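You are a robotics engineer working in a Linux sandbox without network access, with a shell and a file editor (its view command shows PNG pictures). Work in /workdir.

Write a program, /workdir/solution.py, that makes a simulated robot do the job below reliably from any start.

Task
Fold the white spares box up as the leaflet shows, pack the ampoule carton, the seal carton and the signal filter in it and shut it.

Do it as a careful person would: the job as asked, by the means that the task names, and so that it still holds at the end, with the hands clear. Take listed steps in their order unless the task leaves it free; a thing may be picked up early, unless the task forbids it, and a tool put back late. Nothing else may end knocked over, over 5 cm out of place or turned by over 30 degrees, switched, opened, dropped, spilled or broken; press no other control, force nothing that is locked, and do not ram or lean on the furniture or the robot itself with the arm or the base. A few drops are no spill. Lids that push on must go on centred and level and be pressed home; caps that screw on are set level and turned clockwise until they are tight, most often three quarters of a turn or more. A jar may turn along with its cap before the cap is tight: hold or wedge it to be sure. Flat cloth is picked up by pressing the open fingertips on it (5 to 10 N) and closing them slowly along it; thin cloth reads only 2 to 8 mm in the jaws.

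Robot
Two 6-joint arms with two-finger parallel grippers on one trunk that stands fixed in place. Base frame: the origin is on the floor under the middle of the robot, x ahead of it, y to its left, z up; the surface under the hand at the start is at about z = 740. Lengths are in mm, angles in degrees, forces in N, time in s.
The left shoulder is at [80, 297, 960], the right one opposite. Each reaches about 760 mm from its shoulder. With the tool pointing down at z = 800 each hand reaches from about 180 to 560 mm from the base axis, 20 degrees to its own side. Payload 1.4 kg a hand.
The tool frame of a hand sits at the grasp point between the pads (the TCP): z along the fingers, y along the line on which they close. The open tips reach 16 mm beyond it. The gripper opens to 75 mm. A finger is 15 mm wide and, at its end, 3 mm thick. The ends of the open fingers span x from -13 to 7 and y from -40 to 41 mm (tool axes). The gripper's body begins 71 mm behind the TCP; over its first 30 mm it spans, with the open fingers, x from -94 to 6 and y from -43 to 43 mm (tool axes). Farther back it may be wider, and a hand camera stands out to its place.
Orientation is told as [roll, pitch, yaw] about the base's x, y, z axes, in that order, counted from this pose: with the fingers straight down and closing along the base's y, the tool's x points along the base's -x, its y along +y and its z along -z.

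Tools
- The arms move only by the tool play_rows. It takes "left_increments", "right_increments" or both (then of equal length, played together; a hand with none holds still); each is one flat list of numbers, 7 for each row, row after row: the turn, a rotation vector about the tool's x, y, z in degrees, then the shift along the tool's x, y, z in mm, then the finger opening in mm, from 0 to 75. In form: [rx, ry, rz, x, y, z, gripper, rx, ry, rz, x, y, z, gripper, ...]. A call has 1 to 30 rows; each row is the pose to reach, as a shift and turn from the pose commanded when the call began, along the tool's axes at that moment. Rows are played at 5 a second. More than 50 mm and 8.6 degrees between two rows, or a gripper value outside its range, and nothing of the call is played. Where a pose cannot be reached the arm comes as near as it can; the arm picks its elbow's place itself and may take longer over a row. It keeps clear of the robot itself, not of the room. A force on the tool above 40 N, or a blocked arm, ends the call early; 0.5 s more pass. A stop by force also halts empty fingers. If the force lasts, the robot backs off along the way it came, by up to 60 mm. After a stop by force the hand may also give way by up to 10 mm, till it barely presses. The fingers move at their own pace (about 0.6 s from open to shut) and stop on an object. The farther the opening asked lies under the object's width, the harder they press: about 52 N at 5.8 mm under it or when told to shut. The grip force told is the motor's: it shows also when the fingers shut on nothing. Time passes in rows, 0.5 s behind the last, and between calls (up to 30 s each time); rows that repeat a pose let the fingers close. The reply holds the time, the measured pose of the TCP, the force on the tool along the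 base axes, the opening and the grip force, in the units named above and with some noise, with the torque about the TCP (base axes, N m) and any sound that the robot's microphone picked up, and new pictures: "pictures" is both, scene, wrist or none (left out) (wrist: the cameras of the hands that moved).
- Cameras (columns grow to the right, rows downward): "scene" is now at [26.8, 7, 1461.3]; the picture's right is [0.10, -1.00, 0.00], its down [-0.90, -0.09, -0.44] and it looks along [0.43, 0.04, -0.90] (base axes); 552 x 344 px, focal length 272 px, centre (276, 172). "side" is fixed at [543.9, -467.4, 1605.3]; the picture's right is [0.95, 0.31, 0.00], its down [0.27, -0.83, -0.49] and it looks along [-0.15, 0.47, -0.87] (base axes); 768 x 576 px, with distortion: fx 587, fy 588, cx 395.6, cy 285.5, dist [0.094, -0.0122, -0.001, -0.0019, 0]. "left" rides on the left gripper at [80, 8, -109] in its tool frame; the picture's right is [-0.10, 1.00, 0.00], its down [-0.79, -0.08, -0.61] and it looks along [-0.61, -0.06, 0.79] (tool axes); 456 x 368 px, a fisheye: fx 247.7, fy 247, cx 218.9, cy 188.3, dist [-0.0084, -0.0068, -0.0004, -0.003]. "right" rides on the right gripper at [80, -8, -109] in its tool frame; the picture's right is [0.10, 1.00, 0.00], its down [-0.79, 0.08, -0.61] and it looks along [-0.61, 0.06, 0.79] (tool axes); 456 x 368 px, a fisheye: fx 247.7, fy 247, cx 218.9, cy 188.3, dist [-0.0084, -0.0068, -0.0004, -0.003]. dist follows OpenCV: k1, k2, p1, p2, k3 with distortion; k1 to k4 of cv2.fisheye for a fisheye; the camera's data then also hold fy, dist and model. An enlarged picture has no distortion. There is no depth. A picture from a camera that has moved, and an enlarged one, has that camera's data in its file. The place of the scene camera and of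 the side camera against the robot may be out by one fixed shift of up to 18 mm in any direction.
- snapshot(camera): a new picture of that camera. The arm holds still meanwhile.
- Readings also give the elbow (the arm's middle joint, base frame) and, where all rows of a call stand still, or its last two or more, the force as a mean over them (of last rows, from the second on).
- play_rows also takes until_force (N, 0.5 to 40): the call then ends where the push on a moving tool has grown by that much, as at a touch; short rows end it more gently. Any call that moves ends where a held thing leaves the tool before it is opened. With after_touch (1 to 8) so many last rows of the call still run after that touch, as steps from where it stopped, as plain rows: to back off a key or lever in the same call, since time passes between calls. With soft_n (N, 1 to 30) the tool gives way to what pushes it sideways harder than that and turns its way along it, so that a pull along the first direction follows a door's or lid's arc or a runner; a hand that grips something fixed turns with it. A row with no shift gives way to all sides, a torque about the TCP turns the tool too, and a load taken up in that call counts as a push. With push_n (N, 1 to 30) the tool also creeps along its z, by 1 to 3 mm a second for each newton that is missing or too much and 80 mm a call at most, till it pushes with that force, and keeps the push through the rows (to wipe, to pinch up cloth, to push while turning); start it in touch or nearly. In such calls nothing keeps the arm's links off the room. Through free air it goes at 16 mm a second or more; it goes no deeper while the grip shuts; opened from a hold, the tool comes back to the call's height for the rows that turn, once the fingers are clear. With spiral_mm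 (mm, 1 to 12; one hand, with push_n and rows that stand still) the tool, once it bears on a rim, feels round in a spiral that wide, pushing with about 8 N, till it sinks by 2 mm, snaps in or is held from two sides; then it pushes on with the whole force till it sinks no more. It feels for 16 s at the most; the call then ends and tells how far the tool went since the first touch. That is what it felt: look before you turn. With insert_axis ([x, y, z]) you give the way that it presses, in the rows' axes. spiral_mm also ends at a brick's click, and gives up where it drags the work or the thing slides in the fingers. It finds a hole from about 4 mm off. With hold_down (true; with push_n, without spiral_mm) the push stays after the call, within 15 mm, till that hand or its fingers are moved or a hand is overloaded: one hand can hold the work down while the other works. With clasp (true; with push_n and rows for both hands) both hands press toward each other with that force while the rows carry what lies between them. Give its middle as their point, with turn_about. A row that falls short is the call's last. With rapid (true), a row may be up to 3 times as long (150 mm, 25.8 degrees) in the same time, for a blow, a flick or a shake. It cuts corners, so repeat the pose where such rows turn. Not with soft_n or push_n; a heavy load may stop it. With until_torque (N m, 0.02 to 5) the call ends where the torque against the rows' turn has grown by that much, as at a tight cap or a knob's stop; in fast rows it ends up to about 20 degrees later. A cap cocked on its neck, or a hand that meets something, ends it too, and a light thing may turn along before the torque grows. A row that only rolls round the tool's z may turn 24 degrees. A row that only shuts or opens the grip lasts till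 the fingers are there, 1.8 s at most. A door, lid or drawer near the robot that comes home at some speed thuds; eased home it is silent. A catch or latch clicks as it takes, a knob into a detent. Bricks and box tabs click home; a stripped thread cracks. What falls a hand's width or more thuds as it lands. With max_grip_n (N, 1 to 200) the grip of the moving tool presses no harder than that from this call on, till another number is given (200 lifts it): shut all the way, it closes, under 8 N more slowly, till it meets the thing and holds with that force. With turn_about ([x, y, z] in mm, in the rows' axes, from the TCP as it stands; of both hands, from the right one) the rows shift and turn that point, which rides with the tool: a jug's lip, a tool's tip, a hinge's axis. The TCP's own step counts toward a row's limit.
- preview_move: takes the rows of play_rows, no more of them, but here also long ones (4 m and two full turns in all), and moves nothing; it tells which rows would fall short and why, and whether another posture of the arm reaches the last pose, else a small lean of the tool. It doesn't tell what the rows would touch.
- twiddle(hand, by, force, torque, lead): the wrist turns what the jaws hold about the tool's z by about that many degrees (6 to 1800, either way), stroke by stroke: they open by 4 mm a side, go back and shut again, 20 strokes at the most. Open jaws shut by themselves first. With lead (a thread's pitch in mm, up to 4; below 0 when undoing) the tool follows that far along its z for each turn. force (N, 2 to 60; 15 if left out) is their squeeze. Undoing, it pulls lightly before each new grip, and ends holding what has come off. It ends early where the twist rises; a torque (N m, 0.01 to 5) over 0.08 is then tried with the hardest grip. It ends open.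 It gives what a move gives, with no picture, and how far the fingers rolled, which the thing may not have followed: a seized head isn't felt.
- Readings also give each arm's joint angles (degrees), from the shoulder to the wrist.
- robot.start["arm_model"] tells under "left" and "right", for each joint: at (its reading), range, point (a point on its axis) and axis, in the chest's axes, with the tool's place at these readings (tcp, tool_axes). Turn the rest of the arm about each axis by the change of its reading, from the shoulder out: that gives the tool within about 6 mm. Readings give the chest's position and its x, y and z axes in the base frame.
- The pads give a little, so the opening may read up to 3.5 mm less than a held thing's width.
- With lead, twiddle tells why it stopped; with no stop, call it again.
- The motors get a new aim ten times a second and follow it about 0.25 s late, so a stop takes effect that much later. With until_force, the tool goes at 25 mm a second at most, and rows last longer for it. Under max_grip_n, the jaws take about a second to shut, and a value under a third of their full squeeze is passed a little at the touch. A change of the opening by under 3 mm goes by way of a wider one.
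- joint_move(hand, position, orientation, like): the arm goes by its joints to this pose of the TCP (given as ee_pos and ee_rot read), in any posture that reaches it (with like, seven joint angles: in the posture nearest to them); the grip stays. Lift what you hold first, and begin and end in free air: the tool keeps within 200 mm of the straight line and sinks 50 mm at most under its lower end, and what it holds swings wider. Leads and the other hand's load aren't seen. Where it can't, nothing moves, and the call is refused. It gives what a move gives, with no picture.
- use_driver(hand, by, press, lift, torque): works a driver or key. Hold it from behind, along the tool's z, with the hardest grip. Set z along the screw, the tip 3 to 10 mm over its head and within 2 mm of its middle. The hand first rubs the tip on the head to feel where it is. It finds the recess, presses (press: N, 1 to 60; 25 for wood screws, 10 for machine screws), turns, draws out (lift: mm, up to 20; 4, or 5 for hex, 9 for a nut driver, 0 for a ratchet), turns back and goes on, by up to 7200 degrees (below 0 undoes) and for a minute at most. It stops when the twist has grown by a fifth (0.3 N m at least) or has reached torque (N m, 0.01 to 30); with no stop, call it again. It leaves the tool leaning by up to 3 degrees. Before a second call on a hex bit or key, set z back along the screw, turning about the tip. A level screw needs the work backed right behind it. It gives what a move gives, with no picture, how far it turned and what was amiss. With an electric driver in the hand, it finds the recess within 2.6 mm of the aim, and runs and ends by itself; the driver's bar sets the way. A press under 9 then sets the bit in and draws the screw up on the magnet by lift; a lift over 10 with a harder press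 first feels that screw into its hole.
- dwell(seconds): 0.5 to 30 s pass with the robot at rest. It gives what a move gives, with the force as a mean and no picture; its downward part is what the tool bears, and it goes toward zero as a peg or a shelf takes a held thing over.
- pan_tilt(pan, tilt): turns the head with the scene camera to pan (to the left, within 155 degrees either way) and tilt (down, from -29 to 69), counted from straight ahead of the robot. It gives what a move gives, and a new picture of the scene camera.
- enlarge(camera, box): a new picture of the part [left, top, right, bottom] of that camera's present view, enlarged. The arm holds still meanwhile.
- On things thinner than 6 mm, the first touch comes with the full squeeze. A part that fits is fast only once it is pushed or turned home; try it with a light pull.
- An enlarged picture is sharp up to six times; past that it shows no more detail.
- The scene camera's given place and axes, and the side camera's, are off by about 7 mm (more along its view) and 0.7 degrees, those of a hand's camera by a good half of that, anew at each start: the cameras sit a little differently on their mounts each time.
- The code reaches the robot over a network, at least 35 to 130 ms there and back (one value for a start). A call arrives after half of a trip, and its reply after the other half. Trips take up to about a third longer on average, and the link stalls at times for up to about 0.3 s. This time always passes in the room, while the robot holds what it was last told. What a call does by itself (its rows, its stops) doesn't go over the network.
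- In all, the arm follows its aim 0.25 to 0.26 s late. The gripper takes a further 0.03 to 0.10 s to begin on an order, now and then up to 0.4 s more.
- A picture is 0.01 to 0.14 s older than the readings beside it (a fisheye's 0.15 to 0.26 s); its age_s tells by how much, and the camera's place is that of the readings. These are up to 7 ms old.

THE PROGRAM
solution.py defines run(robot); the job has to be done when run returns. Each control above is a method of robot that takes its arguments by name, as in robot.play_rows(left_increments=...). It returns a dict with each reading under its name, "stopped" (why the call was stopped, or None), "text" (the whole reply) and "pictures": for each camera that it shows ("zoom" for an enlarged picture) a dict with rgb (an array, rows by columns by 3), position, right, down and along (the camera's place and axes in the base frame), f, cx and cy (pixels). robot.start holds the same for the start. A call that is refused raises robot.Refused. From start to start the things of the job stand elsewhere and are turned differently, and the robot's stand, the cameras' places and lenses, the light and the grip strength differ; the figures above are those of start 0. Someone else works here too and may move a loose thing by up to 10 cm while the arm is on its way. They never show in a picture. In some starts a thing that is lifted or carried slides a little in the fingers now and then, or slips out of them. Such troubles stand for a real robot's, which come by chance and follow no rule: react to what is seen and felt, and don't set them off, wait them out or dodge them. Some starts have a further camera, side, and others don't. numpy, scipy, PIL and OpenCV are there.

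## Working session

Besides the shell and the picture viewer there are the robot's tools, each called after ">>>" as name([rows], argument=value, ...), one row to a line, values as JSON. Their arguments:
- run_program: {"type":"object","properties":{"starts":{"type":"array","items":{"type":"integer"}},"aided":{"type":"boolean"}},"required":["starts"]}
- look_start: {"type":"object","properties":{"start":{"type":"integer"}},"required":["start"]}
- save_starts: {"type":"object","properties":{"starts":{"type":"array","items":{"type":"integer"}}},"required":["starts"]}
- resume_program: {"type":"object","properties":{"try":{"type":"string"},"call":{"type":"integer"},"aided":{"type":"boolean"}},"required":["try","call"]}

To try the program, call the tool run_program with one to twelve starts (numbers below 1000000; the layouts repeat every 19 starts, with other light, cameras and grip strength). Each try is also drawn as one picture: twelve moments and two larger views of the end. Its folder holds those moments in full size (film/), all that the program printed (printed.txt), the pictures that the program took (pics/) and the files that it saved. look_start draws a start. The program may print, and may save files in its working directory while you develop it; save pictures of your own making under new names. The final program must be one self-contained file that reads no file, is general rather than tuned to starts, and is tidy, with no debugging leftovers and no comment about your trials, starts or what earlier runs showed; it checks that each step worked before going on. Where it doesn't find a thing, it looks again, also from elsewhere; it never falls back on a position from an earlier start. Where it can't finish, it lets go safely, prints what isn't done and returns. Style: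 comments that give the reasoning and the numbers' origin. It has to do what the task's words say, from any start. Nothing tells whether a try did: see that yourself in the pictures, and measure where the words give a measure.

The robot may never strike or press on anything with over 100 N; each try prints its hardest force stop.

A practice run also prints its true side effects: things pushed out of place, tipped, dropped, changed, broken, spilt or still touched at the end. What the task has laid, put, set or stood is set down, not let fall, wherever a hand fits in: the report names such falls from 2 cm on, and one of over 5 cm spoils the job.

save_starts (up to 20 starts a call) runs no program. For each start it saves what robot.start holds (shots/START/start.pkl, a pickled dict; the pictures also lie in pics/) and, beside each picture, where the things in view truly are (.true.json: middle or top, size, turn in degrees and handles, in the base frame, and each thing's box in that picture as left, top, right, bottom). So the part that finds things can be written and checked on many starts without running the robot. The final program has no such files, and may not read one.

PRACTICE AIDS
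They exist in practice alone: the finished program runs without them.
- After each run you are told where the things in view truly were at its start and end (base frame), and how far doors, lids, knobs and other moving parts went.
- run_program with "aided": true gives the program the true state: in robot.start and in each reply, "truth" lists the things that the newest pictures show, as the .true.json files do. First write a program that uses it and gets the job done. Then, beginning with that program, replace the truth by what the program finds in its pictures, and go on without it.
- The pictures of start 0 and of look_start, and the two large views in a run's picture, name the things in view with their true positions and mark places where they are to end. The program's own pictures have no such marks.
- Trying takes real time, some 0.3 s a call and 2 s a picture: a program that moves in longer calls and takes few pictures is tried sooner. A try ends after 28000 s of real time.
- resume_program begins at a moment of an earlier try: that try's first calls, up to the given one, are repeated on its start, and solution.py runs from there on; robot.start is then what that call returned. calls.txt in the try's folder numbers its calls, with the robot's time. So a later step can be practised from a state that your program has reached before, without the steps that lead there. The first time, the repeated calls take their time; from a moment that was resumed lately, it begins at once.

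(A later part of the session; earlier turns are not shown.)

```bash
cd /workdir && cat src/box.py src/dev.py src/kin.py; cat mk; cat sm
```

```text
# ---------------------------------------------------------------- the box
# The blank in its own frame: u across, v from the front wall to the lid, w up from the card's middle plane.
# The outline was measured on rectified pictures of the flat blank.
TABLE, CARD = 740.0, 3.0


def both_halves(half):
    return half + [(-u, v) for u, v in half[::-1]]


def mirrored(points, su):
    return [(su * u, v) for u, v in points]


# name: (parent, a point of the crease, the way from the crease into the panel, outline)
PANELS = {
    'base': (None, (0, 0), (0, 1), both_halves([(101.5, -81.5), (101.5, -78), (101.5, 78), (101.5, 81.5)])),
    'front': ('base', (0, -81.5), (0, -1), both_halves([(101.5, -81.5), (103, -87), (103, -129.5), (99.5, -129.5)])),
    'top': ('front', (0, -129.5), (0, -1), both_halves([(99.5, -129.5), (99.5, -136.5)])),
    'inner': ('top', (0, -136.5), (0, -1), both_halves([(99.5, -136.5), (96, -180.2), (72.5, -180.2), (71, -183.2),
                                                         (39, -183.2), (37.5, -180.2)])),
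    'back': ('base', (0, 81.5), (0, 1), both_halves([(101.5, 81.5), (101.5, 129.5), (97.2, 129.5)])),
    'lid': ('back', (0, 129.5), (0, 1), both_halves([(97.2, 129.5), (97.2, 135.3), (97.2, 275.6), (97.2, 282.7), (92, 282.7)])),
    'flap': ('lid', (0, 282.7), (0, 1), both_halves([(92, 282.7), (80, 322.3)])),
}
for su, tag in ((-1, '-'), (1, '+')):
    PANELS['side' + tag] = ('base', (su * 101.5, 0), (su, 0), mirrored(
        [(101.5, -78), (104.5, -78), (148, -78), (149.5, -78), (149.5, 78), (148, 78), (104.5, 78), (101.5, 78)], su))
    PANELS['front ear' + tag] = ('side' + tag, (su * 126, -78), (0, -1), mirrored(
        [(104.5, -78), (104.5, -136.4), (137.5, -136.4), (148, -116), (148, -78)], su))
    PANELS['back ear' + tag] = ('side' + tag, (su * 126, 78), (0, 1), mirrored(
        [(104.5, 78), (104.5, 132.7), (137.5, 132.7), (148, 113), (148, 78)], su))
    PANELS['wing' + tag] = ('lid', (su * 97.2, 205), (su, 0), mirrored(
        [(97.2, 135.3), (104.5, 136.7), (113, 142.2), (121, 150.7), (129, 162.9), (137.2, 179), (137.2, 260), (97.2, 275.6)], su))
SLOTS = [mirrored([(36.2, -76.7), (73.8, -76.7), (73.8, -71.9), (36.2, -71.9)], su) for su in (-1, 1)]
NAMES = list(PANELS)


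def inside(outline, uv):
    """Which of the points lie within the outline (crossing number)."""
    a = np.array(outline, float)
    b = np.roll(a, -1, 0)
    u, v = uv[:, :1], uv[:, 1:2]
    with np.errstate(divide='ignore', invalid='ignore'):
        crossing = ((a[:, 1] > v) != (b[:, 1] > v)) & (u < a[:, 0] + (v - a[:, 1]) * (b[:, 0] - a[:, 0]) / (b[:, 1] - a[:, 1]))
    return crossing.sum(1) % 2 == 1


def edge_samples(step=4.0):
    """Points along all edges: panel, place, outward normal, and the panel beyond it (-1 at a cut edge)."""
    rows = []
    for i, (parent, _, _, outline) in enumerate(PANELS.values()):
        for loop, sign in [(outline, 1)] + [(slot, -1) for slot in SLOTS if parent is None]:
            a = np.array(loop, float)
            b = np.roll(a, -1, 0)
            sign *= np.sign(np.sum(a[:, 0] * b[:, 1] - a[:, 1] * b[:, 0]))
            for p, q in zip(a, b):
                n = int(np.linalg.norm(q - p) / step)
                if n == 0:
                    continue
                out = sign * unit([q[1] - p[1], p[0] - q[0]])
                beyond = [j for j, other in enumerate(PANELS.values())
                          if j != i and inside(other[3], ((p + q) / 2 + 0.2 * out)[None])[0]]
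                if not beyond or NAMES[beyond[0]] == parent:        # a crease is listed once, with its child panel
                    rows += [(i, *(p + (q - p) * (k + 0.5) / n), 0, *out, 0, beyond[0] if beyond else -1) for k in range(n)]
    rows = np.array(rows)
    return rows[:, 0].astype(int), rows[:, 1:4], rows[:, 4:7], rows[:, 7].astype(int)


EDGE_PANEL, EDGE_POINT, EDGE_OUT, EDGE_BEYOND = edge_samples()
# CARRIES[i, j]: panel i moves when crease j is folded.
CARRIES = np.eye(len(NAMES), dtype=bool)
for i, name in enumerate(NAMES[1:], 1):
    CARRIES[i] |= CARRIES[NAMES.index(PANELS[name][0])]


def moving_with(names):
    """Which panels move when one of these creases is folded."""
    return CARRIES[:, [NAMES.index(name) for name in names]].any(1)


class Box:
    """Where the box is and how far each crease is folded. Called with (u, v, height), it gives that point."""

    def __init__(self, x, y, yaw, angles=None):
        self.o = np.array([x, y, TABLE], float)
        self.R = rv([0, 0, yaw])
        self.angle = dict(angles or dict.fromkeys(NAMES, 0.0))

    def __call__(self, u, v, h):
        return self.o + self.R @ np.array([u, v, h], float)

    @property
    def yaw(self):
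        return np.degrees(np.arctan2(self.R[1, 0], self.R[0, 0]))

    @property
    def flip(self):
        """1 where u points away from the robot and the lid is on its left, -1 the other way round."""
        return 1 if self.R[0, 0] > 0 else -1

    def moved(self, dx, dy, turn):
        return Box(self.o[0] + dx, self.o[1] + dy, self.yaw + turn, self.angle)

    def local(self, p):
        return (p - self.o) @ self.R

    def copy(self, **angles):
        other = Box(0, 0, 0, {**self.angle, **angles})
        other.o, other.R = self.o.copy(), self.R.copy()
        return other

    def frames(self):
        """For each panel the turn and shift that take the flat blank to the room, and its crease's point and axis."""
        out = []
        for name, (parent, at, way, _) in PANELS.items():
            at, axis = np.array([*at, 0.0]), np.array([way[1], -way[0], 0.0])
            R, t = (self.R, self(0, 0, CARD / 2)) if parent is None else out[NAMES.index(parent)][:2]
            fold = rv(axis * self.angle[name])
            out.append((R @ fold, t + R @ (at - fold @ at), t + R @ at, R @ axis))
        return [np.array(column) for column in zip(*out)]

    def footing(self):
        """The corners of the part that hands press on, and that needs the table under it."""
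        return np.array([self(u, v, 0) for u in (-100, 100) for v in (-130, 200)])

    def distance(self, other):
        """How far the box would have to move to lie like another."""
        return np.linalg.norm(self.footing() - other.footing(), axis=1).max()

    def edges(self):
        """Points along all edges and creases."""
        R, t, _, _ = self.frames()
        return np.einsum('nij,nj->ni', R[EDGE_PANEL], EDGE_POINT) + t[EDGE_PANEL]

    def point(self, name, u, v, w=0.0):
        R, t, _, _ = self.frames()
        return R[NAMES.index(name)] @ [u, v, w] + t[NAMES.index(name)]


# ---------------------------------------------------------------- DEV
import pickle, base64
np.set_printoptions(precision=1, suppress=True, linewidth=220)
def log(*a):
    with open('log.txt', 'a') as f: print(*a, file=f)
LONG = {'side-':'left side','side+':'right side','front ear-':'left front ear','front ear+':'right front ear','back ear-':'left back ear','back ear+':'right back ear','front':'front wall','top':'wall top','inner':'inner wall','back':'back wall','lid':'lid','wing-':'left lid wing','wing+':'right lid wing','flap':'lid flap'}
SHORT = {k: k.replace('front ear','fe').replace('back ear','be').replace('side','s').replace('wing','w').replace('front','fw').replace('inner','iw').replace('back','bw').replace('flap','fl') for k in LONG}
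class Count:
    misses = []; last = {}; clock = 0; truth = {}; pics = 0
    def __init__(s, robot, n=0): s._r = robot; s.n = n
    def __getattr__(s, k):
        f = getattr(s._r, k)
        if k in ('start', 'Refused'): return f
        def call(**kw):
            s.n += 1; r = f(**kw); Count.clock = r.get('clock', Count.clock)
            Count.truth = {t['name'].replace('white spares box ', ''): t for t in r.get('truth') or []} or Count.truth
            for l in r['text'].split('\n'):
                if l and not l.startswith(('clock', 'left_', 'right_', 'chest', 'head', 'stops so far', 'left joints', 'right joints', 'taken', 'waited')) and 'of its own' not in l: log('    >', k, l[:200])
            return r
        return call
def T(names=None):
    t = Count.truth; b = t.get('white spares box')
    return ' '.join('%s=%.0f' % (SHORT[k], t[v]['now']) for k, v in LONG.items() if v in t and (k in names if names else abs(t[v]['now']) >= 1)) + (' | %d %d %d y%d t%d' % (*b['centre'], b['yaw'], b['tilt']) if b else '')
def state(job, tag, arm, astride, name):
    log(name, tag, 't%.0f' % Count.clock, np.array(astride.measured(arm)), 'N %.0f Fe %.0f' % (arm.force[2], arm.force @ astride.inward), 'g', arm.gap, arm.grip, 'lag %.0f' % np.linalg.norm(arm.sent[0] - arm.told[0]), T([name]).split(' y')[0][:-4])
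def hand(job, tag, arm, at=TIP):
    log(tag, arm.name[0], 't%.0f' % Count.clock, job.box.local(arm.point(at)), 'F', arm.force @ job.box.R, 'g', arm.gap, arm.grip, T())
def draw(view, box, S=2):
    im = view.rgb[..., ::-1].copy(); im[view.hidden > 0] = im[view.hidden > 0] // 2 + np.uint8([40, 0, 0])
    im = cv2.resize(im, None, fx=S, fy=S, interpolation=cv2.INTER_CUBIC)
    _, _, px, n, _ = visible_edges(view, box)
    if len(px):
        ok = steps(view, px, n, 1)[1].max(1) > STEP
        for p, o in zip(px, ok): cv2.circle(im, tuple(np.round(((p + .5) * S - .5) * 16).astype(int).tolist()), 16, (0, 200, 0) if o else (0, 0, 255), -1, cv2.LINE_AA, 4)
    return im
def noted(item):
    t = Count.truth.get(item.name); log('  item', item.name, item.p[:2], item.yaw, 't%.0f' % Count.clock, t and ('TRUE', t['centre'], t['yaw'], t['tilt']))
def keep(job, views, loose):
    with open('views.pkl', 'ab') as f:
        pickle.dump((Count.pics + 1, job.rig.robot.n, [{**{k: x for k, x in v.__dict__.items() if k not in ('level', 'rgb', 'hidden')}, 'hidden': cv2.imencode('.png', v.hidden)[1]} for v in views], job.box.__dict__, dict(loose), {k: Count.truth[v]['now'] for k, v in LONG.items() if v in Count.truth}, Count.truth.get('white spares box')), f)
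def seen(b, views, error):
    Count.pics += 1
    ims = [draw(v, b) for v in views]; ims = [cv2.resize(i, (i.shape[1] * 600 // i.shape[0], 600), interpolation=cv2.INTER_AREA) for i in ims]
    cv2.imwrite('fit%03d.jpg' % Count.pics, np.hstack(ims))
    log('  look%d' % Count.pics, *['%d/%d' % support(v, b, reach=1) for v in views], b.o - [0, 0, TABLE], 'y%.1f' % b.yaw, ' '.join('%s=%.0f' % (SHORT[k], a) + ('?' if error[k] > 2 else '') for k, a in b.angle.items() if abs(a) >= 1), '  TRUE', T())
def zoom(job, P, w=110, cam='scene'):
    c = job.rig.robot.snapshot(camera=cam)['pictures'][cam]; v = View(c); (u, r), w = v.project(np.array(P, float)), 2 * w * c['f'] / np.linalg.norm(P - v.p)
    job.rig.robot.enlarge(camera=cam, box=[int(u - w), int(r - w * .62), int(u + w), int(r + w * .62)]); job.rig.call('dwell', seconds=.5)
def plain(o):
    if isinstance(o, (list, tuple)): return type(o)(plain(x) for x in o)
    if isinstance(o, dict): return {k: plain(x) for k, x in o.items()}
    if type(o).__name__ in globals() and isinstance(globals()[type(o).__name__], type) and hasattr(o, '__dict__'):
        return {'__c': type(o).__name__, **{k: plain(x) for k, x in o.__dict__.items() if k != 'robot' and not isinstance(x, Count)}}
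    return o
def unplain(o):
    if isinstance(o, (list, tuple)): return type(o)(unplain(x) for x in o)
    if isinstance(o, dict):
        d = {k: unplain(x) for k, x in o.items() if k != '__c'}
        if '__c' not in o: return d
        x = object.__new__(globals()[o['__c']]); x.__dict__.update(d); return x
    return o
def mark(job, name):
    with open('mark_%s.pkl' % name, 'wb') as f: pickle.dump(dict(n=job.rig.robot.n, t=Count.clock, job=plain(job)), f)
    log('MARK', name, job.rig.robot.n, Count.clock)
STAGES = 'prepare raise_sides turn_ears_in roll_front crease_lid raise_back pack shut'.split()
def run(robot):
    import traceback
    robot = Count(robot); skip = None
    if RESUME:
        skip, d = min([(r[0], pickle.loads(base64.b64decode(r[1]))) for r in RESUME], key=lambda r: abs(r[1]['t'] - robot.start['clock']))
        robot.n = d['n']; job = unplain(d['job']); job.rig.robot = robot; job.wary = 0
        if abs(robot.start['clock'] - d.get('t', robot.start['clock'])) > 1.5:
            for a in job.rig.arms: a.read(robot.start); a.sent, a.in_step, a.goal = a.told, False, Pose(a.p, a.R, a.gap)
    else: job = Job(robot)
    try:
        for f in STAGES:
            if skip and f != skip: continue
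            if not skip: mark(job, f)
            skip = None
            getattr(job, f)()
            if f in LAST.split(','): break
        mark(job, 'end')
    except Exception as e:
        log(traceback.format_exc()[-900:]); print('FAILED', f, repr(e)[:100])
    with suppress(Trouble): job.stand_clear()
    if job.box: job.scene_view(job.box(0, 0, 30), 420)
    log('END', 't%.0f' % Count.clock, T())
    if QUIET:
        job.rig.call('pan_tilt', pan=150, tilt=-29)
        for a in job.rig.arms: job.rig.travel(a, Pose(np.array([120, a.side * 640., 1000]), tool_axes([0, a.side, -.1], UP), 75), 0)
"""Fold the white spares box, pack it and shut it."""
import re
from contextlib import suppress
from dataclasses import dataclass, field, replace
from functools import partial
from itertools import product

import cv2
import numpy as np
from scipy.linalg import block_diag
from scipy.optimize import least_squares
from scipy.spatial.transform import Rotation as Rot

UP = np.array([0.0, 0.0, 1.0])
DOWN = np.diag([-1.0, 1.0, -1.0])        # the tool's axes with the fingers down and no yaw


class Trouble(Exception):
    """A step did not work."""


def rv(v):
    """The rotation matrix of a rotation vector in degrees."""
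    return Rot.from_rotvec(np.array(v, float), degrees=True).as_matrix()


def to_rv(R):
    return Rot.from_matrix(R).as_rotvec(degrees=True)


def unit(v):
    v = np.asarray(v, float)
    return v / np.linalg.norm(v)


def sin(degrees):
    return np.sin(np.radians(degrees))


def cos(degrees):
    return np.cos(np.radians(degrees))


def cross(a, b):
    """np.cross for rows of three, without its overhead."""
    return a[..., [1, 2, 0]] * b[..., [2, 0, 1]] - a[..., [2, 0, 1]] * b[..., [1, 2, 0]]


def apart(a, b):
    """How far two sets of points lie apart, seen from above; below 0 where their hulls overlap."""
    ways = np.arange(0, 360, 5)
    normals = np.array([cos(ways), sin(ways)])
    return ((b[:, :2] @ normals).min(0) - (a[:, :2] @ normals).max(0)).max()


def tool_axes(z, x):
    """The tool's axes from the way the fingers point and, roughly, the side that the hand camera is on."""
    z = unit(z)
    x = unit(x - z * np.dot(x, z))
    return np.column_stack([x, np.cross(z, x), z])
#!/usr/bin/env python3
# usage: mk [file.py...] [RUNNUMBER[/START]:mark[:stage]] [LAST=stage] [QUIET=1] [KEEP=1]
import sys,glob,base64,pickle,os
os.chdir('/workdir')
fs=[a for a in sys.argv[1:] if a.endswith('.py')]; res=[]; opt=dict(LAST='',QUIET='',KEEP='')
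for a in sys.argv[1:]:
    if '=' in a: k,v=a.split('='); opt[k]=v
    elif ':' in a:
        n,m,*stg=a.split(':'); n,_,st=n.partition('/'); d=glob.glob('runs/%03d_start%s'%(int(n),st or '*'))[0]; b=open(d+'/mark_%s.pkl'%m,'rb').read()
        res.append((stg[0] if stg else m,base64.b64encode(b).decode())); print('try',d,'call',pickle.loads(b)['n'])
src=''.join(open(f).read() for f in ['src/%s.py'%n for n in open('src/ORDER').read().split()]+fs)+'RESUME = %r\n'%res+''.join('%s = %r\n'%kv for kv in opt.items())
compile(src,'solution.py','exec'); open('solution.py','w').write(src)
#!/usr/bin/env python3
import sys,glob,re
for d in sorted(glob.glob('/workdir/runs/%03d_start*'%int(sys.argv[1])),key=lambda d:int(d.split('start')[1])):
    out=[]
    for l in open(d+'/log.txt'):
        w=l.split()
        if not w: continue
        if w[0]=='MARK': out.append('%s@%d#%s'%(w[1][:9],float(w[3]),w[2]))
        elif w[0]=='trouble': out.append('t')
        elif w[0]=='TROUBLE': out.append('['+' '.join(x for x in l.split('|')[0].split()[1:] if '=' not in x and x not in('the','was','is','its','it'))[:34]+']')
        elif w[0]=='END': out.append(l.strip()[:150])
        elif re.match(r'\w*Error',w[0]): out.append(l.strip()[:100])
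    print(d.split('start')[1]+':',*out)
```

```bash
cd /workdir && cat src/see.py src/find.py
```

```text
# ---------------------------------------------------------------- cameras and the fit of the box to a picture
class View:
    """A picture with its camera. The pose may be replaced by a better one."""

    def __init__(self, picture, doubt=(0, 0)):
        self.doubt = doubt                                                # how far the pose may be out: mm, degrees
        self.rgb = np.asarray(picture['rgb'])
        self.p = np.array(picture['position'], float)
        self.R = Rot.from_matrix(np.column_stack([picture[k] for k in ('right', 'down', 'along')])).as_matrix()
        self.f = np.array([picture['f'], picture.get('fy', picture['f'])], float)
        self.c = np.array([picture['cx'], picture['cy']]) - 0.5          # to indices of pixel centres
        self.fisheye = picture['dist'] if picture.get('model') == 'fisheye' else None
        # White card against brown table and brown flutes shows best in blue; the logarithm takes the light's level out.
        blue = self.rgb[..., 2].astype(np.float32)
        self.level = np.log(blue + 0.1 * np.percentile(blue, 90) + 1).astype(np.float32)
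        self.hidden = np.zeros(blue.shape, np.uint8)
        if self.fisheye is not None:                                      # the lens is black beyond 56 degrees
            rows, columns = np.indices(blue.shape)
            self.hidden[np.hypot(columns - self.c[0], rows - self.c[1]) > 0.96 * self.f[0]] = 1

    def project(self, P):
        d = (P - self.p) @ self.R
        if self.fisheye is None:
            return self.c + self.f * d[..., :2] / np.maximum(d[..., 2:], 1e-3)
        r = np.linalg.norm(d[..., :2], axis=-1, keepdims=True) + 1e-9
        t = np.minimum(np.arctan2(r, d[..., 2:]), 1.3)
        return self.c + self.f * d[..., :2] / r * t * (1 + sum(k * t ** (2 * i + 2) for i, k in enumerate(self.fisheye)))

    def ray(self, pixel):
        xy = (np.asarray(pixel, float) - self.c) / self.f
        if self.fisheye is not None:
            r = t = np.linalg.norm(xy, axis=-1, keepdims=True) + 1e-9
            for _ in range(6):
                t = r / (1 + sum(k * t ** (2 * i + 2) for i, k in enumerate(self.fisheye)))
            xy = xy / r * np.tan(np.minimum(t, 1.4))
        d = np.concatenate([xy, np.ones_like(xy[..., :1])], -1) @ self.R.T
        return d / np.linalg.norm(d, axis=-1, keepdims=True)

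    def on_level(self, pixel, z):
        d = self.ray(pixel)
        return self.p + d * (z - self.p[2]) / np.minimum(d[..., 2:], -1e-3)

    def shows(self, pixel, margin=3):
        h, w = self.hidden.shape
        x, y = np.round(pixel).astype(int).T
        within = (x >= margin) & (x < w - margin) & (y >= margin) & (y < h - margin)
        return within & (self.hidden[y.clip(0, h - 1), x.clip(0, w - 1)] == 0)

    def hide(self, points, margin=0):
        """Mark what the convex hull of these points covers."""
        points = points[(points - self.p) @ self.R[:, 2] > 5]
        if len(points) > 2:
            hull = cv2.convexHull(self.project(points).clip(-3000, 3000).astype(np.int32))
            cv2.fillConvexPoly(self.hidden, hull, 1)
            cv2.polylines(self.hidden, [hull], True, 1, 2 * margin + 1)


def sample(image, pixel):
    pixel = np.asarray(pixel, np.float32)
    flat = pixel.reshape(pixel.shape[0], -1, 2)
    return cv2.remap(image, flat[..., 0], flat[..., 1], cv2.INTER_LINEAR,
                     borderMode=cv2.BORDER_REPLICATE).reshape(pixel.shape[:-1] + image.shape[2:])


def first_panel(frames, eye, P):
    """How far along each line from the eye through P the first panel lies (1 is at P; inf if there is none)."""
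    nearest = np.full(len(P), np.inf)
    for R, t, (parent, _, _, outline) in zip(frames[0], frames[1], PANELS.values()):
        e, d = (eye - t) @ R, (P - eye) @ R
        with np.errstate(divide='ignore', invalid='ignore'):
            for w in (-CARD / 2, CARD / 2):
                s = (w - e[2]) / d[:, 2]
                uv = e[:2] + s[:, None] * d[:, :2]
                hit = (s > 0) & (s < nearest) & (uv >= np.min(outline, 0)).all(1) & (uv <= np.max(outline, 0)).all(1)
                if hit.any():
                    hit[hit] = inside(outline, uv[hit])
                    for slot in SLOTS if parent is None else []:
                        hit[hit] = ~inside(slot, uv[hit])
                    nearest[hit] = s[hit]
    return nearest


def visible_edges(view, box, only=None):
    """Where the picture should step from white to darker: panel, point, direction of the edge and way to the dark."""
    frames = box.frames()
    pick = np.ones(len(EDGE_PANEL), bool) if only is None else only[EDGE_PANEL]
    panel, beyond = EDGE_PANEL[pick], EDGE_BEYOND[pick]
    R = frames[0][panel]
    P = np.einsum('nij,nj->ni', R, EDGE_POINT[pick]) + frames[1][panel]
    out, normal = np.einsum('nij,nj->ni', R, EDGE_OUT[pick]), R[:, :, 2]
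    along = np.cross(normal, out)
    to_eye = view.p - P
    distance = np.linalg.norm(to_eye, axis=1)
    across = np.cross(along, to_eye)
    across /= np.linalg.norm(across, axis=1, keepdims=True)
    across *= np.sign(np.sum(across * out, 1) + 1e-9)[:, None]
    face = normal * np.sign(np.sum(normal * to_eye, 1))[:, None] * CARD / 2
    cut = beyond < 0
    # The brown cut face counts once it is most of a pixel wide.
    flutes = cut & (np.sum(out * to_eye, 1) / distance * CARD * view.f[0] / distance > 0.8)
    # A crease is an outline where both its panels lie to one side of the line of sight.
    into_parent = np.einsum('nij,nj->ni', frames[0][beyond], EDGE_OUT[pick])
    rim = ~cut & (np.sum(into_parent * across, 1) < -0.1)
    near = np.where(cut[:, None], P + face, P + across * CARD / 2)
    seen = first_panel(frames, view.p, near + 0.3 * across) > 1 - 4 / distance
    clear = np.isinf(first_panel(frames, view.p, near + 1.2 * across))
    use = seen & (flutes | (clear & (cut | rim)))
    # The far border of a cut face shows too where white card lies behind it.
    far = P - face
    behind = first_panel(frames, view.p, far + 1.2 * across)
    use_far = seen & flutes & (behind > 1) & np.isfinite(behind)
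    panel, P = np.r_[panel[use], panel[use_far]], np.r_[near[use], far[use_far]]
    along, dark = np.r_[along[use], along[use_far]], np.r_[across[use], -across[use_far]]
    pixel = view.project(P)
    tangent = view.project(P + 0.1 * along) - pixel
    n = np.column_stack([-tangent[:, 1], tangent[:, 0]]) / (np.linalg.norm(tangent, axis=1, keepdims=True) + 1e-12)
    n *= np.sign(np.sum((view.project(P + 0.1 * dark) - pixel) * n, 1))[:, None]
    ok = view.shows(pixel) & ((P - view.p) @ view.R[:, 2] > 20)
    return panel[ok], P[ok], pixel[ok], n[ok], frames


def steps(view, pixel, n, reach):
    """The fall in brightness along each normal, every half pixel from -reach to reach, averaged over 5 pixels of edge."""
    s = np.arange(-reach - 1, reach + 1.1, 0.5)
    line = pixel[:, None] + s[:, None] * n[:, None]
    tangent = np.column_stack([-n[:, 1], n[:, 0]])[:, None]
    level = sum(sample(view.level, line + k * tangent) for k in (-2, 0, 2)) / 3
    return s[2:-2], level[:, :-4] - level[:, 4:]


STEP = 0.13      # least fall of the log brightness, over 2 pixels, that counts as an edge; grain gives about 0.03


def support(view, box, only=None, reach=1.5):
    """How many of the edge points that should show do show, and how many should."""
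    _, _, pixel, n, _ = visible_edges(view, box, only)
    if len(pixel) == 0:
        return 0.0, 0
    return float(np.clip(steps(view, pixel, n, reach)[1].max(1) / STEP - 0.5, 0, 1).sum()), len(pixel)


def edge_rows(view, box, reach):
    """For each edge point found: how far (pixels) the picture's edge lies from it, and how that changes with the
    camera's pose, the box's pose and the creases."""
    panel, P, pixel, n, frames = visible_edges(view, box)
    if len(P) == 0:
        return np.zeros(0), np.zeros((0, 6)), np.zeros((0, 6 + len(NAMES)))
    s, fall = steps(view, pixel, n, reach)
    peak = (fall[:, 1:-1] >= fall[:, :-2]) & (fall[:, 1:-1] > fall[:, 2:]) & (fall[:, 1:-1] > STEP)
    k = np.argmax(peak * np.minimum(fall[:, 1:-1], 0.5) * np.exp(-0.5 * (s[1:-1] / reach) ** 2), 1) + 1
    a, b, c = (fall[np.arange(len(k)), k + j] for j in (-1, 0, 1))
    offset = np.where(peak.any(1), s[k] + 0.25 * (a - c) / np.minimum(a - 2 * b + c, -1e-6), 0)
    found = peak.any(1) & view.shows(pixel + offset[:, None] * n)
    slope = np.column_stack([np.sum((view.project(P + 0.1 * e) - pixel) * n, 1) / 0.1 for e in np.eye(3)])
    folding = np.einsum('nji,ji->nj', np.cross(P[:, None] - frames[2], slope[:, None]), frames[3]) * CARRIES[panel]
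    return (offset[found], -np.c_[slope, np.radians(np.cross(P - view.p, slope))][found],
            np.c_[slope, np.radians(np.cross(P - box.o, slope)), np.radians(folding)][found])


def fit(views, box, place=(0, 0), tilt=(0, 0), folds={}, reaches=(6, 4, 3, 2, 2)):
    """Move the cameras, the box and its creases till the model's edges lie on the pictures'.

    The arguments tell how far each may be out (mm, degrees); 0 holds it. Views and box are changed in place.
    Returns the information matrix of the first camera's pose, and the standard error of each crease.
    """
    sigma = np.r_[np.repeat([view.doubt for view in views], 3), place[0], place[0], tilt[0], tilt[1], tilt[1], place[1],
                  [folds.get(name, 0) for name in NAMES]]
    free = sigma > 0
    prior = np.diag(sigma[free] ** -2.0)
    moved = np.zeros(len(sigma))
    for reach in reaches:
        offset, of_camera, of_box = zip(*(edge_rows(view, box, reach) for view in views))
        offset, J = np.concatenate(offset), np.c_[block_diag(*of_camera), np.concatenate(of_box)]
        step = np.zeros(len(sigma))
        for scale in (reach, reach / 2, max(reach / 4, 0.5), max(reach / 6, 0.5)):
            # Neighbouring points share their errors, so each counts as one good to only a pixel and a half.
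            weight = 1 / (1 + ((offset - J @ step) / scale) ** 2) ** 2 / 1.5 ** 2
            H = J.T @ (J * weight[:, None])
            step[free] = np.linalg.solve(H[np.ix_(free, free)] + prior, (J.T @ (weight * offset))[free] - prior @ moved[free])
        moved += step
        *cameras, whole, turns = np.split(step, 6 * np.arange(1, len(views) + 2))
        for view, change in zip(views, cameras):
            view.p, view.R = view.p + change[:3], rv(change[3:]) @ view.R
        box.o, box.R = box.o + whole[:3], rv(whole[3:]) @ box.R
        for name, turn in zip(NAMES, turns):
            box.angle[name] += turn
    error = np.zeros(len(sigma))
    error[free] = np.sqrt(np.diag(np.linalg.inv(H[np.ix_(free, free)] + prior)))
    return H[:6, :6], dict(zip(NAMES, error[-len(NAMES):]))


WAYS = np.column_stack([cos(np.arange(16) * 22.5), sin(np.arange(16) * 22.5)])


def evidence(view, reach):
    """For each of 16 ways to the dark, and each pixel: 1 on a clear edge across that way, a half at reach pixels from it."""
    def shifted(image, by):
        return cv2.warpAffine(image, np.c_[np.eye(2), -by], image.shape[::-1], borderMode=cv2.BORDER_REPLICATE)

    levels = [sum(shifted(view.level, k * n[::-1] * [-1, 1]) for k in (-2, 0, 2)) / 3 for n in WAYS]
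    falls = np.array([shifted(level, -n) - shifted(level, n) for level, n in zip(levels, WAYS)])
    edges = np.clip(falls / STEP - 0.5, 0, 1) * (falls / np.maximum(falls.max(0), 1e-6)) ** 4 * (view.hidden == 0)
    edges[:, [0, -1]] = edges[:, :, [0, -1]] = 0
    offsets = np.linspace(-1.3, 1.3, 2 * int(min(reach, 5) * 1.3) + 3)
    maps = np.array([np.max([(1 - s * s / 2) * shifted(edge, np.round(s * reach * n)) for s in offsets], 0) for edge, n in zip(edges, WAYS)])
    maps[:, [0, -1]] = maps[:, :, [0, -1]] = 0
    return maps


def agreement(maps, pixel, n):
    """For each set of edge points, how many of them lie near an edge of the picture that runs their way."""
    x, y = np.moveaxis((pixel + 0.5).clip(0, np.subtract(maps.shape[:0:-1], 1)).astype(int), -1, 0)
    return maps[(n @ WAYS.T).argmax(1), y, x].sum(1)


def grid(*spans):
    """All combinations of steps from -limit to limit, for each (limit, step)."""
    return np.stack(np.meshgrid(*[step * np.arange(-round(limit / step), round(limit / step) + 1) for limit, step in spans]), -1).reshape(-1, len(spans))


def aim(view, box, spread):
    """Turn the camera, by up to spread degrees, to where the most edges agree: the start for fit."""
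    _, P, _, n, _ = visible_edges(view, box)
    turns = view.R @ Rot.from_rotvec(grid((spread, 0.8), (spread, 0.8), (spread, 2)), degrees=True).as_matrix()
    view.R = turns[agreement(evidence(view, 3), view.project(view.p + (P[::2] - view.p) @ turns @ view.R.T), n[::2]).argmax()]


def likeliest(views, box, loose, distance, turn):
    """The box, moved and turned on the table and folded at its loose creases so that the most edges agree: the start for fit.

    `loose` tells the range of each crease whose angle is not known.
    """
    step = max(2.5, distance / 20)
    moves = grid((distance, step), (distance, step), (turn, max(1.25, turn / 8)))
    maps = [evidence(view, max(2, (0.8 * step + 0.7 * view.doubt[0]) * view.f[0] / np.linalg.norm(view.p - box.o))) for view in views]

    def scores(trial, panels, moves):
        total, turns = np.zeros(len(moves)), Rot.from_rotvec(moves[:, 2:] * UP, degrees=True).as_matrix().transpose(0, 2, 1)
        for view, edges in zip(views, maps):
            _, P, _, n, _ = visible_edges(view, trial, panels)
            stride = 1 + len(P) * len(moves) // 1000000       # that many take half a second
            if len(P):      # an edge that should show and does not counts against the trial
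                moved = box.o + (P[::stride] - box.o) @ turns + moves[:, None] * [1, 1, 0]
                total += stride * agreement(edges, view.project(moved), n[::stride]) - 0.45 * len(P)
        return total

    total = scores(box, ~moving_with(loose), moves) - 8 * np.linalg.norm(moves / [distance, distance, turn], axis=1)
    # A panel that stands can look like a flat one of a box that lies elsewhere, so each angle is tried at many places.
    best = np.argsort(-total)[:40 if 'back' in loose else 250]
    moves, total, choices, found = moves[best], total[best], [], box.copy()
    # One crease after the other, but back wall and lid together: the wall alone shows too few edges.
    groups = [[name] for name in loose if name != 'lid' or 'back' not in loose]
    groups = [['back', 'lid'] if names == ['back'] else names for names in groups]
    for k, names in enumerate(groups):
        angles = [dict(zip(names, values)) for values in product(*[np.arange(loose[name][0], loose[name][1] + 1, 3.0) for name in names])]
        panels = moving_with(names) & ~moving_with(sum(groups[k + 1:], []))
        # Where the pictures tell nothing, a crease stays as it was.
        table = np.array([scores(found.copy(**trial), panels, moves) - 0.04 * sum(abs(trial[name] - box.angle[name]) for name in names)
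                          for trial in angles])
        total += table.max(0)
        choices.append([angles[k] for k in table.argmax(0)])
        found.angle.update(choices[-1][total.argmax()])
    found = box.moved(*moves[total.argmax()])
    for choice in choices:
        found.angle.update(choice[total.argmax()])
    return found


# ---------------------------------------------------------------- finding things in the scene picture
GRID = 3.0       # mm per cell of the table's map
MAP = np.dstack(np.meshgrid(np.arange(60, 800, GRID), np.arange(-680, 680, GRID), [TABLE], indexing='ij')).reshape(-1, 454, 3)


def logs(view):
    """The picture as logarithms, which take the light's level out: brightness, blue against red, green against red."""
    r, g, b = np.log(view.rgb.astype(np.float32) + 4).transpose(2, 0, 1)
    return np.dstack([(r + g + b) / 3, b - r, g - r])


def table_map(view):
    """The same laid out on the table, and where it shows."""
    pixel = view.project(MAP + CARD * UP)
    shown = view.shows(pixel.reshape(-1, 2)).reshape(MAP.shape[:2])
    return *sample(cv2.GaussianBlur(logs(view), (0, 0), 0.7), pixel).transpose(2, 0, 1), shown


def stencil(outlines, yaw):
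    """Outlines (mm), turned and drawn at the map's scale about the middle of a square."""
    shape = np.zeros((201, 201), np.uint8)
    for outline in outlines:
        cells = np.array(outline) @ rv([0, 0, yaw])[:2, :2].T / GRID + 100
        cv2.fillPoly(shape, [np.round(cells[:, ::-1]).astype(np.int32)], 1)
    return shape


def best_match(image, plus, minus):
    """Where on the map the mean under one stencil most exceeds that under another, and by how much."""
    padded = cv2.copyMakeBorder(image.astype(np.float32), *[100] * 4, cv2.BORDER_CONSTANT, value=0)
    score = cv2.matchTemplate(padded, (plus / plus.sum() - minus / minus.sum()).astype(np.float32), cv2.TM_CCORR)
    return score.max(), MAP[np.unravel_index(score.argmax(), score.shape)]


def whiteness(view):
    """On the map: 0.5 for white card, -0.5 for the table, 0 where it is hidden."""
    bright, blue, _, shown = table_map(view)
    middle = shown & (abs(MAP[..., 1]) < 450) & (MAP[..., 0] > 230) & (MAP[..., 0] < 520)   # table and blank, little else
    dull, full = np.percentile((bright + blue)[middle], [30, 85])
    return np.where(shown, np.clip((bright + blue - dull) / (full - dull), 0, 1) - 0.5, 0)


def blank_guesses(view):
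    """Places of the flat blank, best first: white within its outline and not white just outside."""
    white, guesses = whiteness(view), []
    for yaw in range(0, 360, 3):
        shape = stencil([np.subtract(outline, [0, 70]) for _, _, _, outline in PANELS.values()], yaw)
        score, p = best_match(white, shape, cv2.dilate(shape, np.ones((11, 11), np.uint8)) - shape)
        guesses.append((score, Box(*(p - rv([0, 0, yaw]) @ [0, 70, 0])[:2], yaw)))
    peaks = [g for k, g in enumerate(guesses) if g[0] >= max(guesses[k - 1][0], guesses[(k + 1) % len(guesses)][0])]
    return [box for _, box in sorted(peaks, key=lambda g: -g[0])[:4]]


def find_blank(view):
    """The flat blank in a scene picture, or None. The camera's pose is corrected by it."""
    p, R = view.p, view.R
    for box in blank_guesses(view):
        view.p, view.R = p, R
        fit([view], box, place=(30, 5), reaches=(6, 5, 4, 3, 2, 2))
        shown, due = support(view, box, reach=0.5)
        if due > 200 and shown > 0.8 * due:
            return box
    view.p, view.R = p, R
    return None


def rectangle(x0, x1, y0, y1):
    return [(x0, y0), (x1, y0), (x1, y1), (x0, y1)]


class Surroundings:
    """The table, as far as it shows, and the leaflet: an A3 card that leans back by 26 degrees."""

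    def __init__(self, view, box):
        _, blue, green, shown = table_map(view)
        covered = inside(cv2.convexHull(box.edges()[:, :2].astype(np.float32))[:, 0], MAP[..., :2].reshape(-1, 2)).reshape(shown.shape)
        # The wood is redder than the card in any light; wall, floor and leaflet are not.
        brown = shown & (blue < np.median(blue[covered & shown]) - 0.2) & (green < np.median(green[covered & shown]) - 0.09)
        brown = cv2.morphologyEx(brown.astype(np.uint8), cv2.MORPH_OPEN, np.ones((7, 7), np.uint8)).astype(bool)
        labels = cv2.connectedComponents((brown | covered).astype(np.uint8))[1]
        # The robot's platform may hide the near edge, but there is table under the blank's middle part.
        self.table = cv2.convexHull(np.r_[MAP[brown & (labels == labels[covered][0])], box.footing()][:, :2].astype(np.float32))
        # The leaflet's foot: no wood beyond it, wood before it and to both sides.
        known = shown & ~cv2.dilate(covered.astype(np.uint8), np.ones((3, 3), np.uint8)).astype(bool)
        bare = (0.5 - brown) * known * (MAP[..., 0] > box.o[0])
        card, wood = [rectangle(0, 40, -210, 210)], [rectangle(-24, -3, -210, 210), rectangle(-24, 40, 222, 260), rectangle(-24, 40, -260, -222)]
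        matches = [(*best_match(bare, stencil(card, yaw), stencil(wood, yaw)), yaw) for yaw in range(-30, 31)]
        score, self.foot, yaw = max(matches, key=lambda match: match[0])
        self.R = rv([0, 0, yaw])
        if DEBUG: print(score)  # DEV
        if score < 0.6:
            raise Trouble('the leaflet was not found')

    def on_table(self, p):
        """How far a point lies within the table's edge."""
        return cv2.pointPolygonTest(self.table, (float(p[0]), float(p[1])), True)

    def off_leaflet(self, points):
        """How far the nearest of these points is from the leaflet."""
        depth, across, height = ((points - self.foot) @ self.R).T
        return np.max([height * sin(26) - depth * cos(26), abs(across) - 210, height - 265], 0).min()


# Length and width, in the order of packing. All three are 20 mm high.
ITEMS = {'ampoule carton': (92, 48), 'seal carton': (62, 42), 'signal filter': (94, 30)}
ITEM_HEIGHT = 20.0


@dataclass
class Item:
    name: str
    p: np.ndarray       # its middle
    yaw: float          # of its length

    def outline(self, more=0.0):
        """Points round its top, with room for the fingers at its long sides if more is given."""
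        length, width = ITEMS[self.name]
        around = [(x, y) for x in (-1, -0.5, 0, 0.5, 1) for y in (-1, 0, 1)]
        points = [(x * length / 2, y * (width / 2 + more * (abs(x) < 0.6)), ITEM_HEIGHT / 2) for x, y in around]
        return self.p + np.array(points) @ rv(UP * self.yaw).T


def item_colour(name, bright, blue, green):
    """How much of an item's colour there is; 0 is about half way from the table to it.

    Blue against red is about 0 for white and black, -0.45 for the table, 0.85 for the blue carton and -1.3 for the orange.
    """
    if name == 'ampoule carton':
        return blue - 0.3
    if name == 'seal carton':
        return np.minimum(-0.8 - blue, 2 * (-0.38 - green))
    return np.min([np.percentile(bright, 65) - 0.45 - bright, 2 * (blue + 0.22), 0.7 - blue], 0)     # a shadow is dark too, but brown


def item_guesses(view, name, around):
    """Where the table has most of an item's colour. Its coloured rim is only a pixel wide here, too little for a fit."""
    *colours, shown = table_map(view)
    score = cv2.GaussianBlur(((item_colour(name, *colours) + 0.1).clip(0) * shown).astype(np.float32), (0, 0), 15 / GRID)
    peaks = np.argwhere((score == cv2.dilate(score, np.ones((31, 31), np.uint8))) & (score > 0.01))
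    places = [MAP[i, j] for i, j in sorted(peaks, key=lambda ij: -score[ij[0], ij[1]])]
    return [p for p in places if around.on_table(p) > -10 and around.off_leaflet(p[None]) > 0][:3]


def item_shape(view, name, contour, z):
    """The item whose outline is most like this patch of the picture, and by how much (mm) they differ."""
    ways, yaws, rounding = np.arange(0, 180, 5), np.arange(0, 180.0)[:, None], 21
    normals = np.column_stack([cos(ways), sin(ways)])
    # A carton's label leaves only a rim of its colour; of the filter only the black body, 70 mm long, counts.
    (length, width), contour = ((70, 30), contour) if name == 'signal filter' else (ITEMS[name], cv2.convexHull(contour)[:, 0])
    outline = view.on_level(contour, z)
    corner, sight = outline[:, :2].min(0) - 5, outline.mean(0) - view.p
    if not 30 < np.ptp(outline, axis=0).max() < 150:
        return np.inf, None
    # Rounding the patch off takes away the filter's two sockets, which are dark in some lights and bright in others.
    patch = cv2.fillPoly(np.zeros((160, 160), np.uint8), [np.round(outline[:, :2] - corner).astype(np.int32)], 1)
    patch = cv2.morphologyEx(patch, cv2.MORPH_OPEN, cv2.getStructuringElement(cv2.MORPH_ELLIPSE, (rounding, rounding)))
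    if not patch.any():
        return np.inf, None
    # Seen askew, a block looks like its footprint smeared along the line of sight. Compare the widths in all directions.
    reach = (np.argwhere(patch)[:, ::-1] + corner) @ normals.T
    widths = np.ptp(reach, axis=0) - abs(normals @ sight[:2] * ITEM_HEIGHT / sight[2])
    misses = widths - rounding - (length - rounding) * abs(cos(ways - yaws)) - (width - rounding) * abs(sin(ways - yaws))
    best = misses.std(1).argmin()
    middle = np.linalg.lstsq(normals, (reach.max(0) + reach.min(0)) / 2, rcond=None)[0]
    return np.hypot(misses[best].std(), misses[best].mean() / 2), Item(name, np.r_[middle, z], yaws[best, 0])


def find_item(view, name, around):
    """The patch on the table that has an item's colour and outline, or None.

    Several shades are tried, as lights differ, and several bridges (pixels) over the breaks that labels and letters make.
    """
    colour = item_colour(name, *cv2.GaussianBlur(logs(view), (0, 0), 0.8).transpose(2, 0, 1))
    found = []
    for least, bridge in product((-0.12, 0, 0.12, 0.25, 0.4), (3, 13, 29)):
        mask = cv2.morphologyEx((colour > least).astype(np.uint8), cv2.MORPH_CLOSE, np.ones((bridge, bridge), np.uint8))
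        contours = cv2.findContours(mask, cv2.RETR_LIST, cv2.CHAIN_APPROX_NONE)[0]
        found += [item_shape(view, name, c[:, 0], TABLE + ITEM_HEIGHT / 2) for c in contours if len(c) > 40 and view.shows(c[:, 0]).mean() > 0.5]
    # The robot's platform is as black as the filter, so the item's middle must lie well clear of what is hidden.
    found = [(miss, item) for miss, item in found if miss < 5 and around.on_table(item.p) > -60 and around.off_leaflet(item.p[None]) > 0
             and view.shows(view.project(item.p + 8 * grid((1, 1), (1, 1), (0, 1)))).all()]
    if DEBUG: print('      ', name, [(round(m, 1), *i.p[:2].round()) for m, i in found])  # DEV
    return min(found, key=lambda pair: pair[0])[1] if found else None
DEBUG = False  # DEV
```

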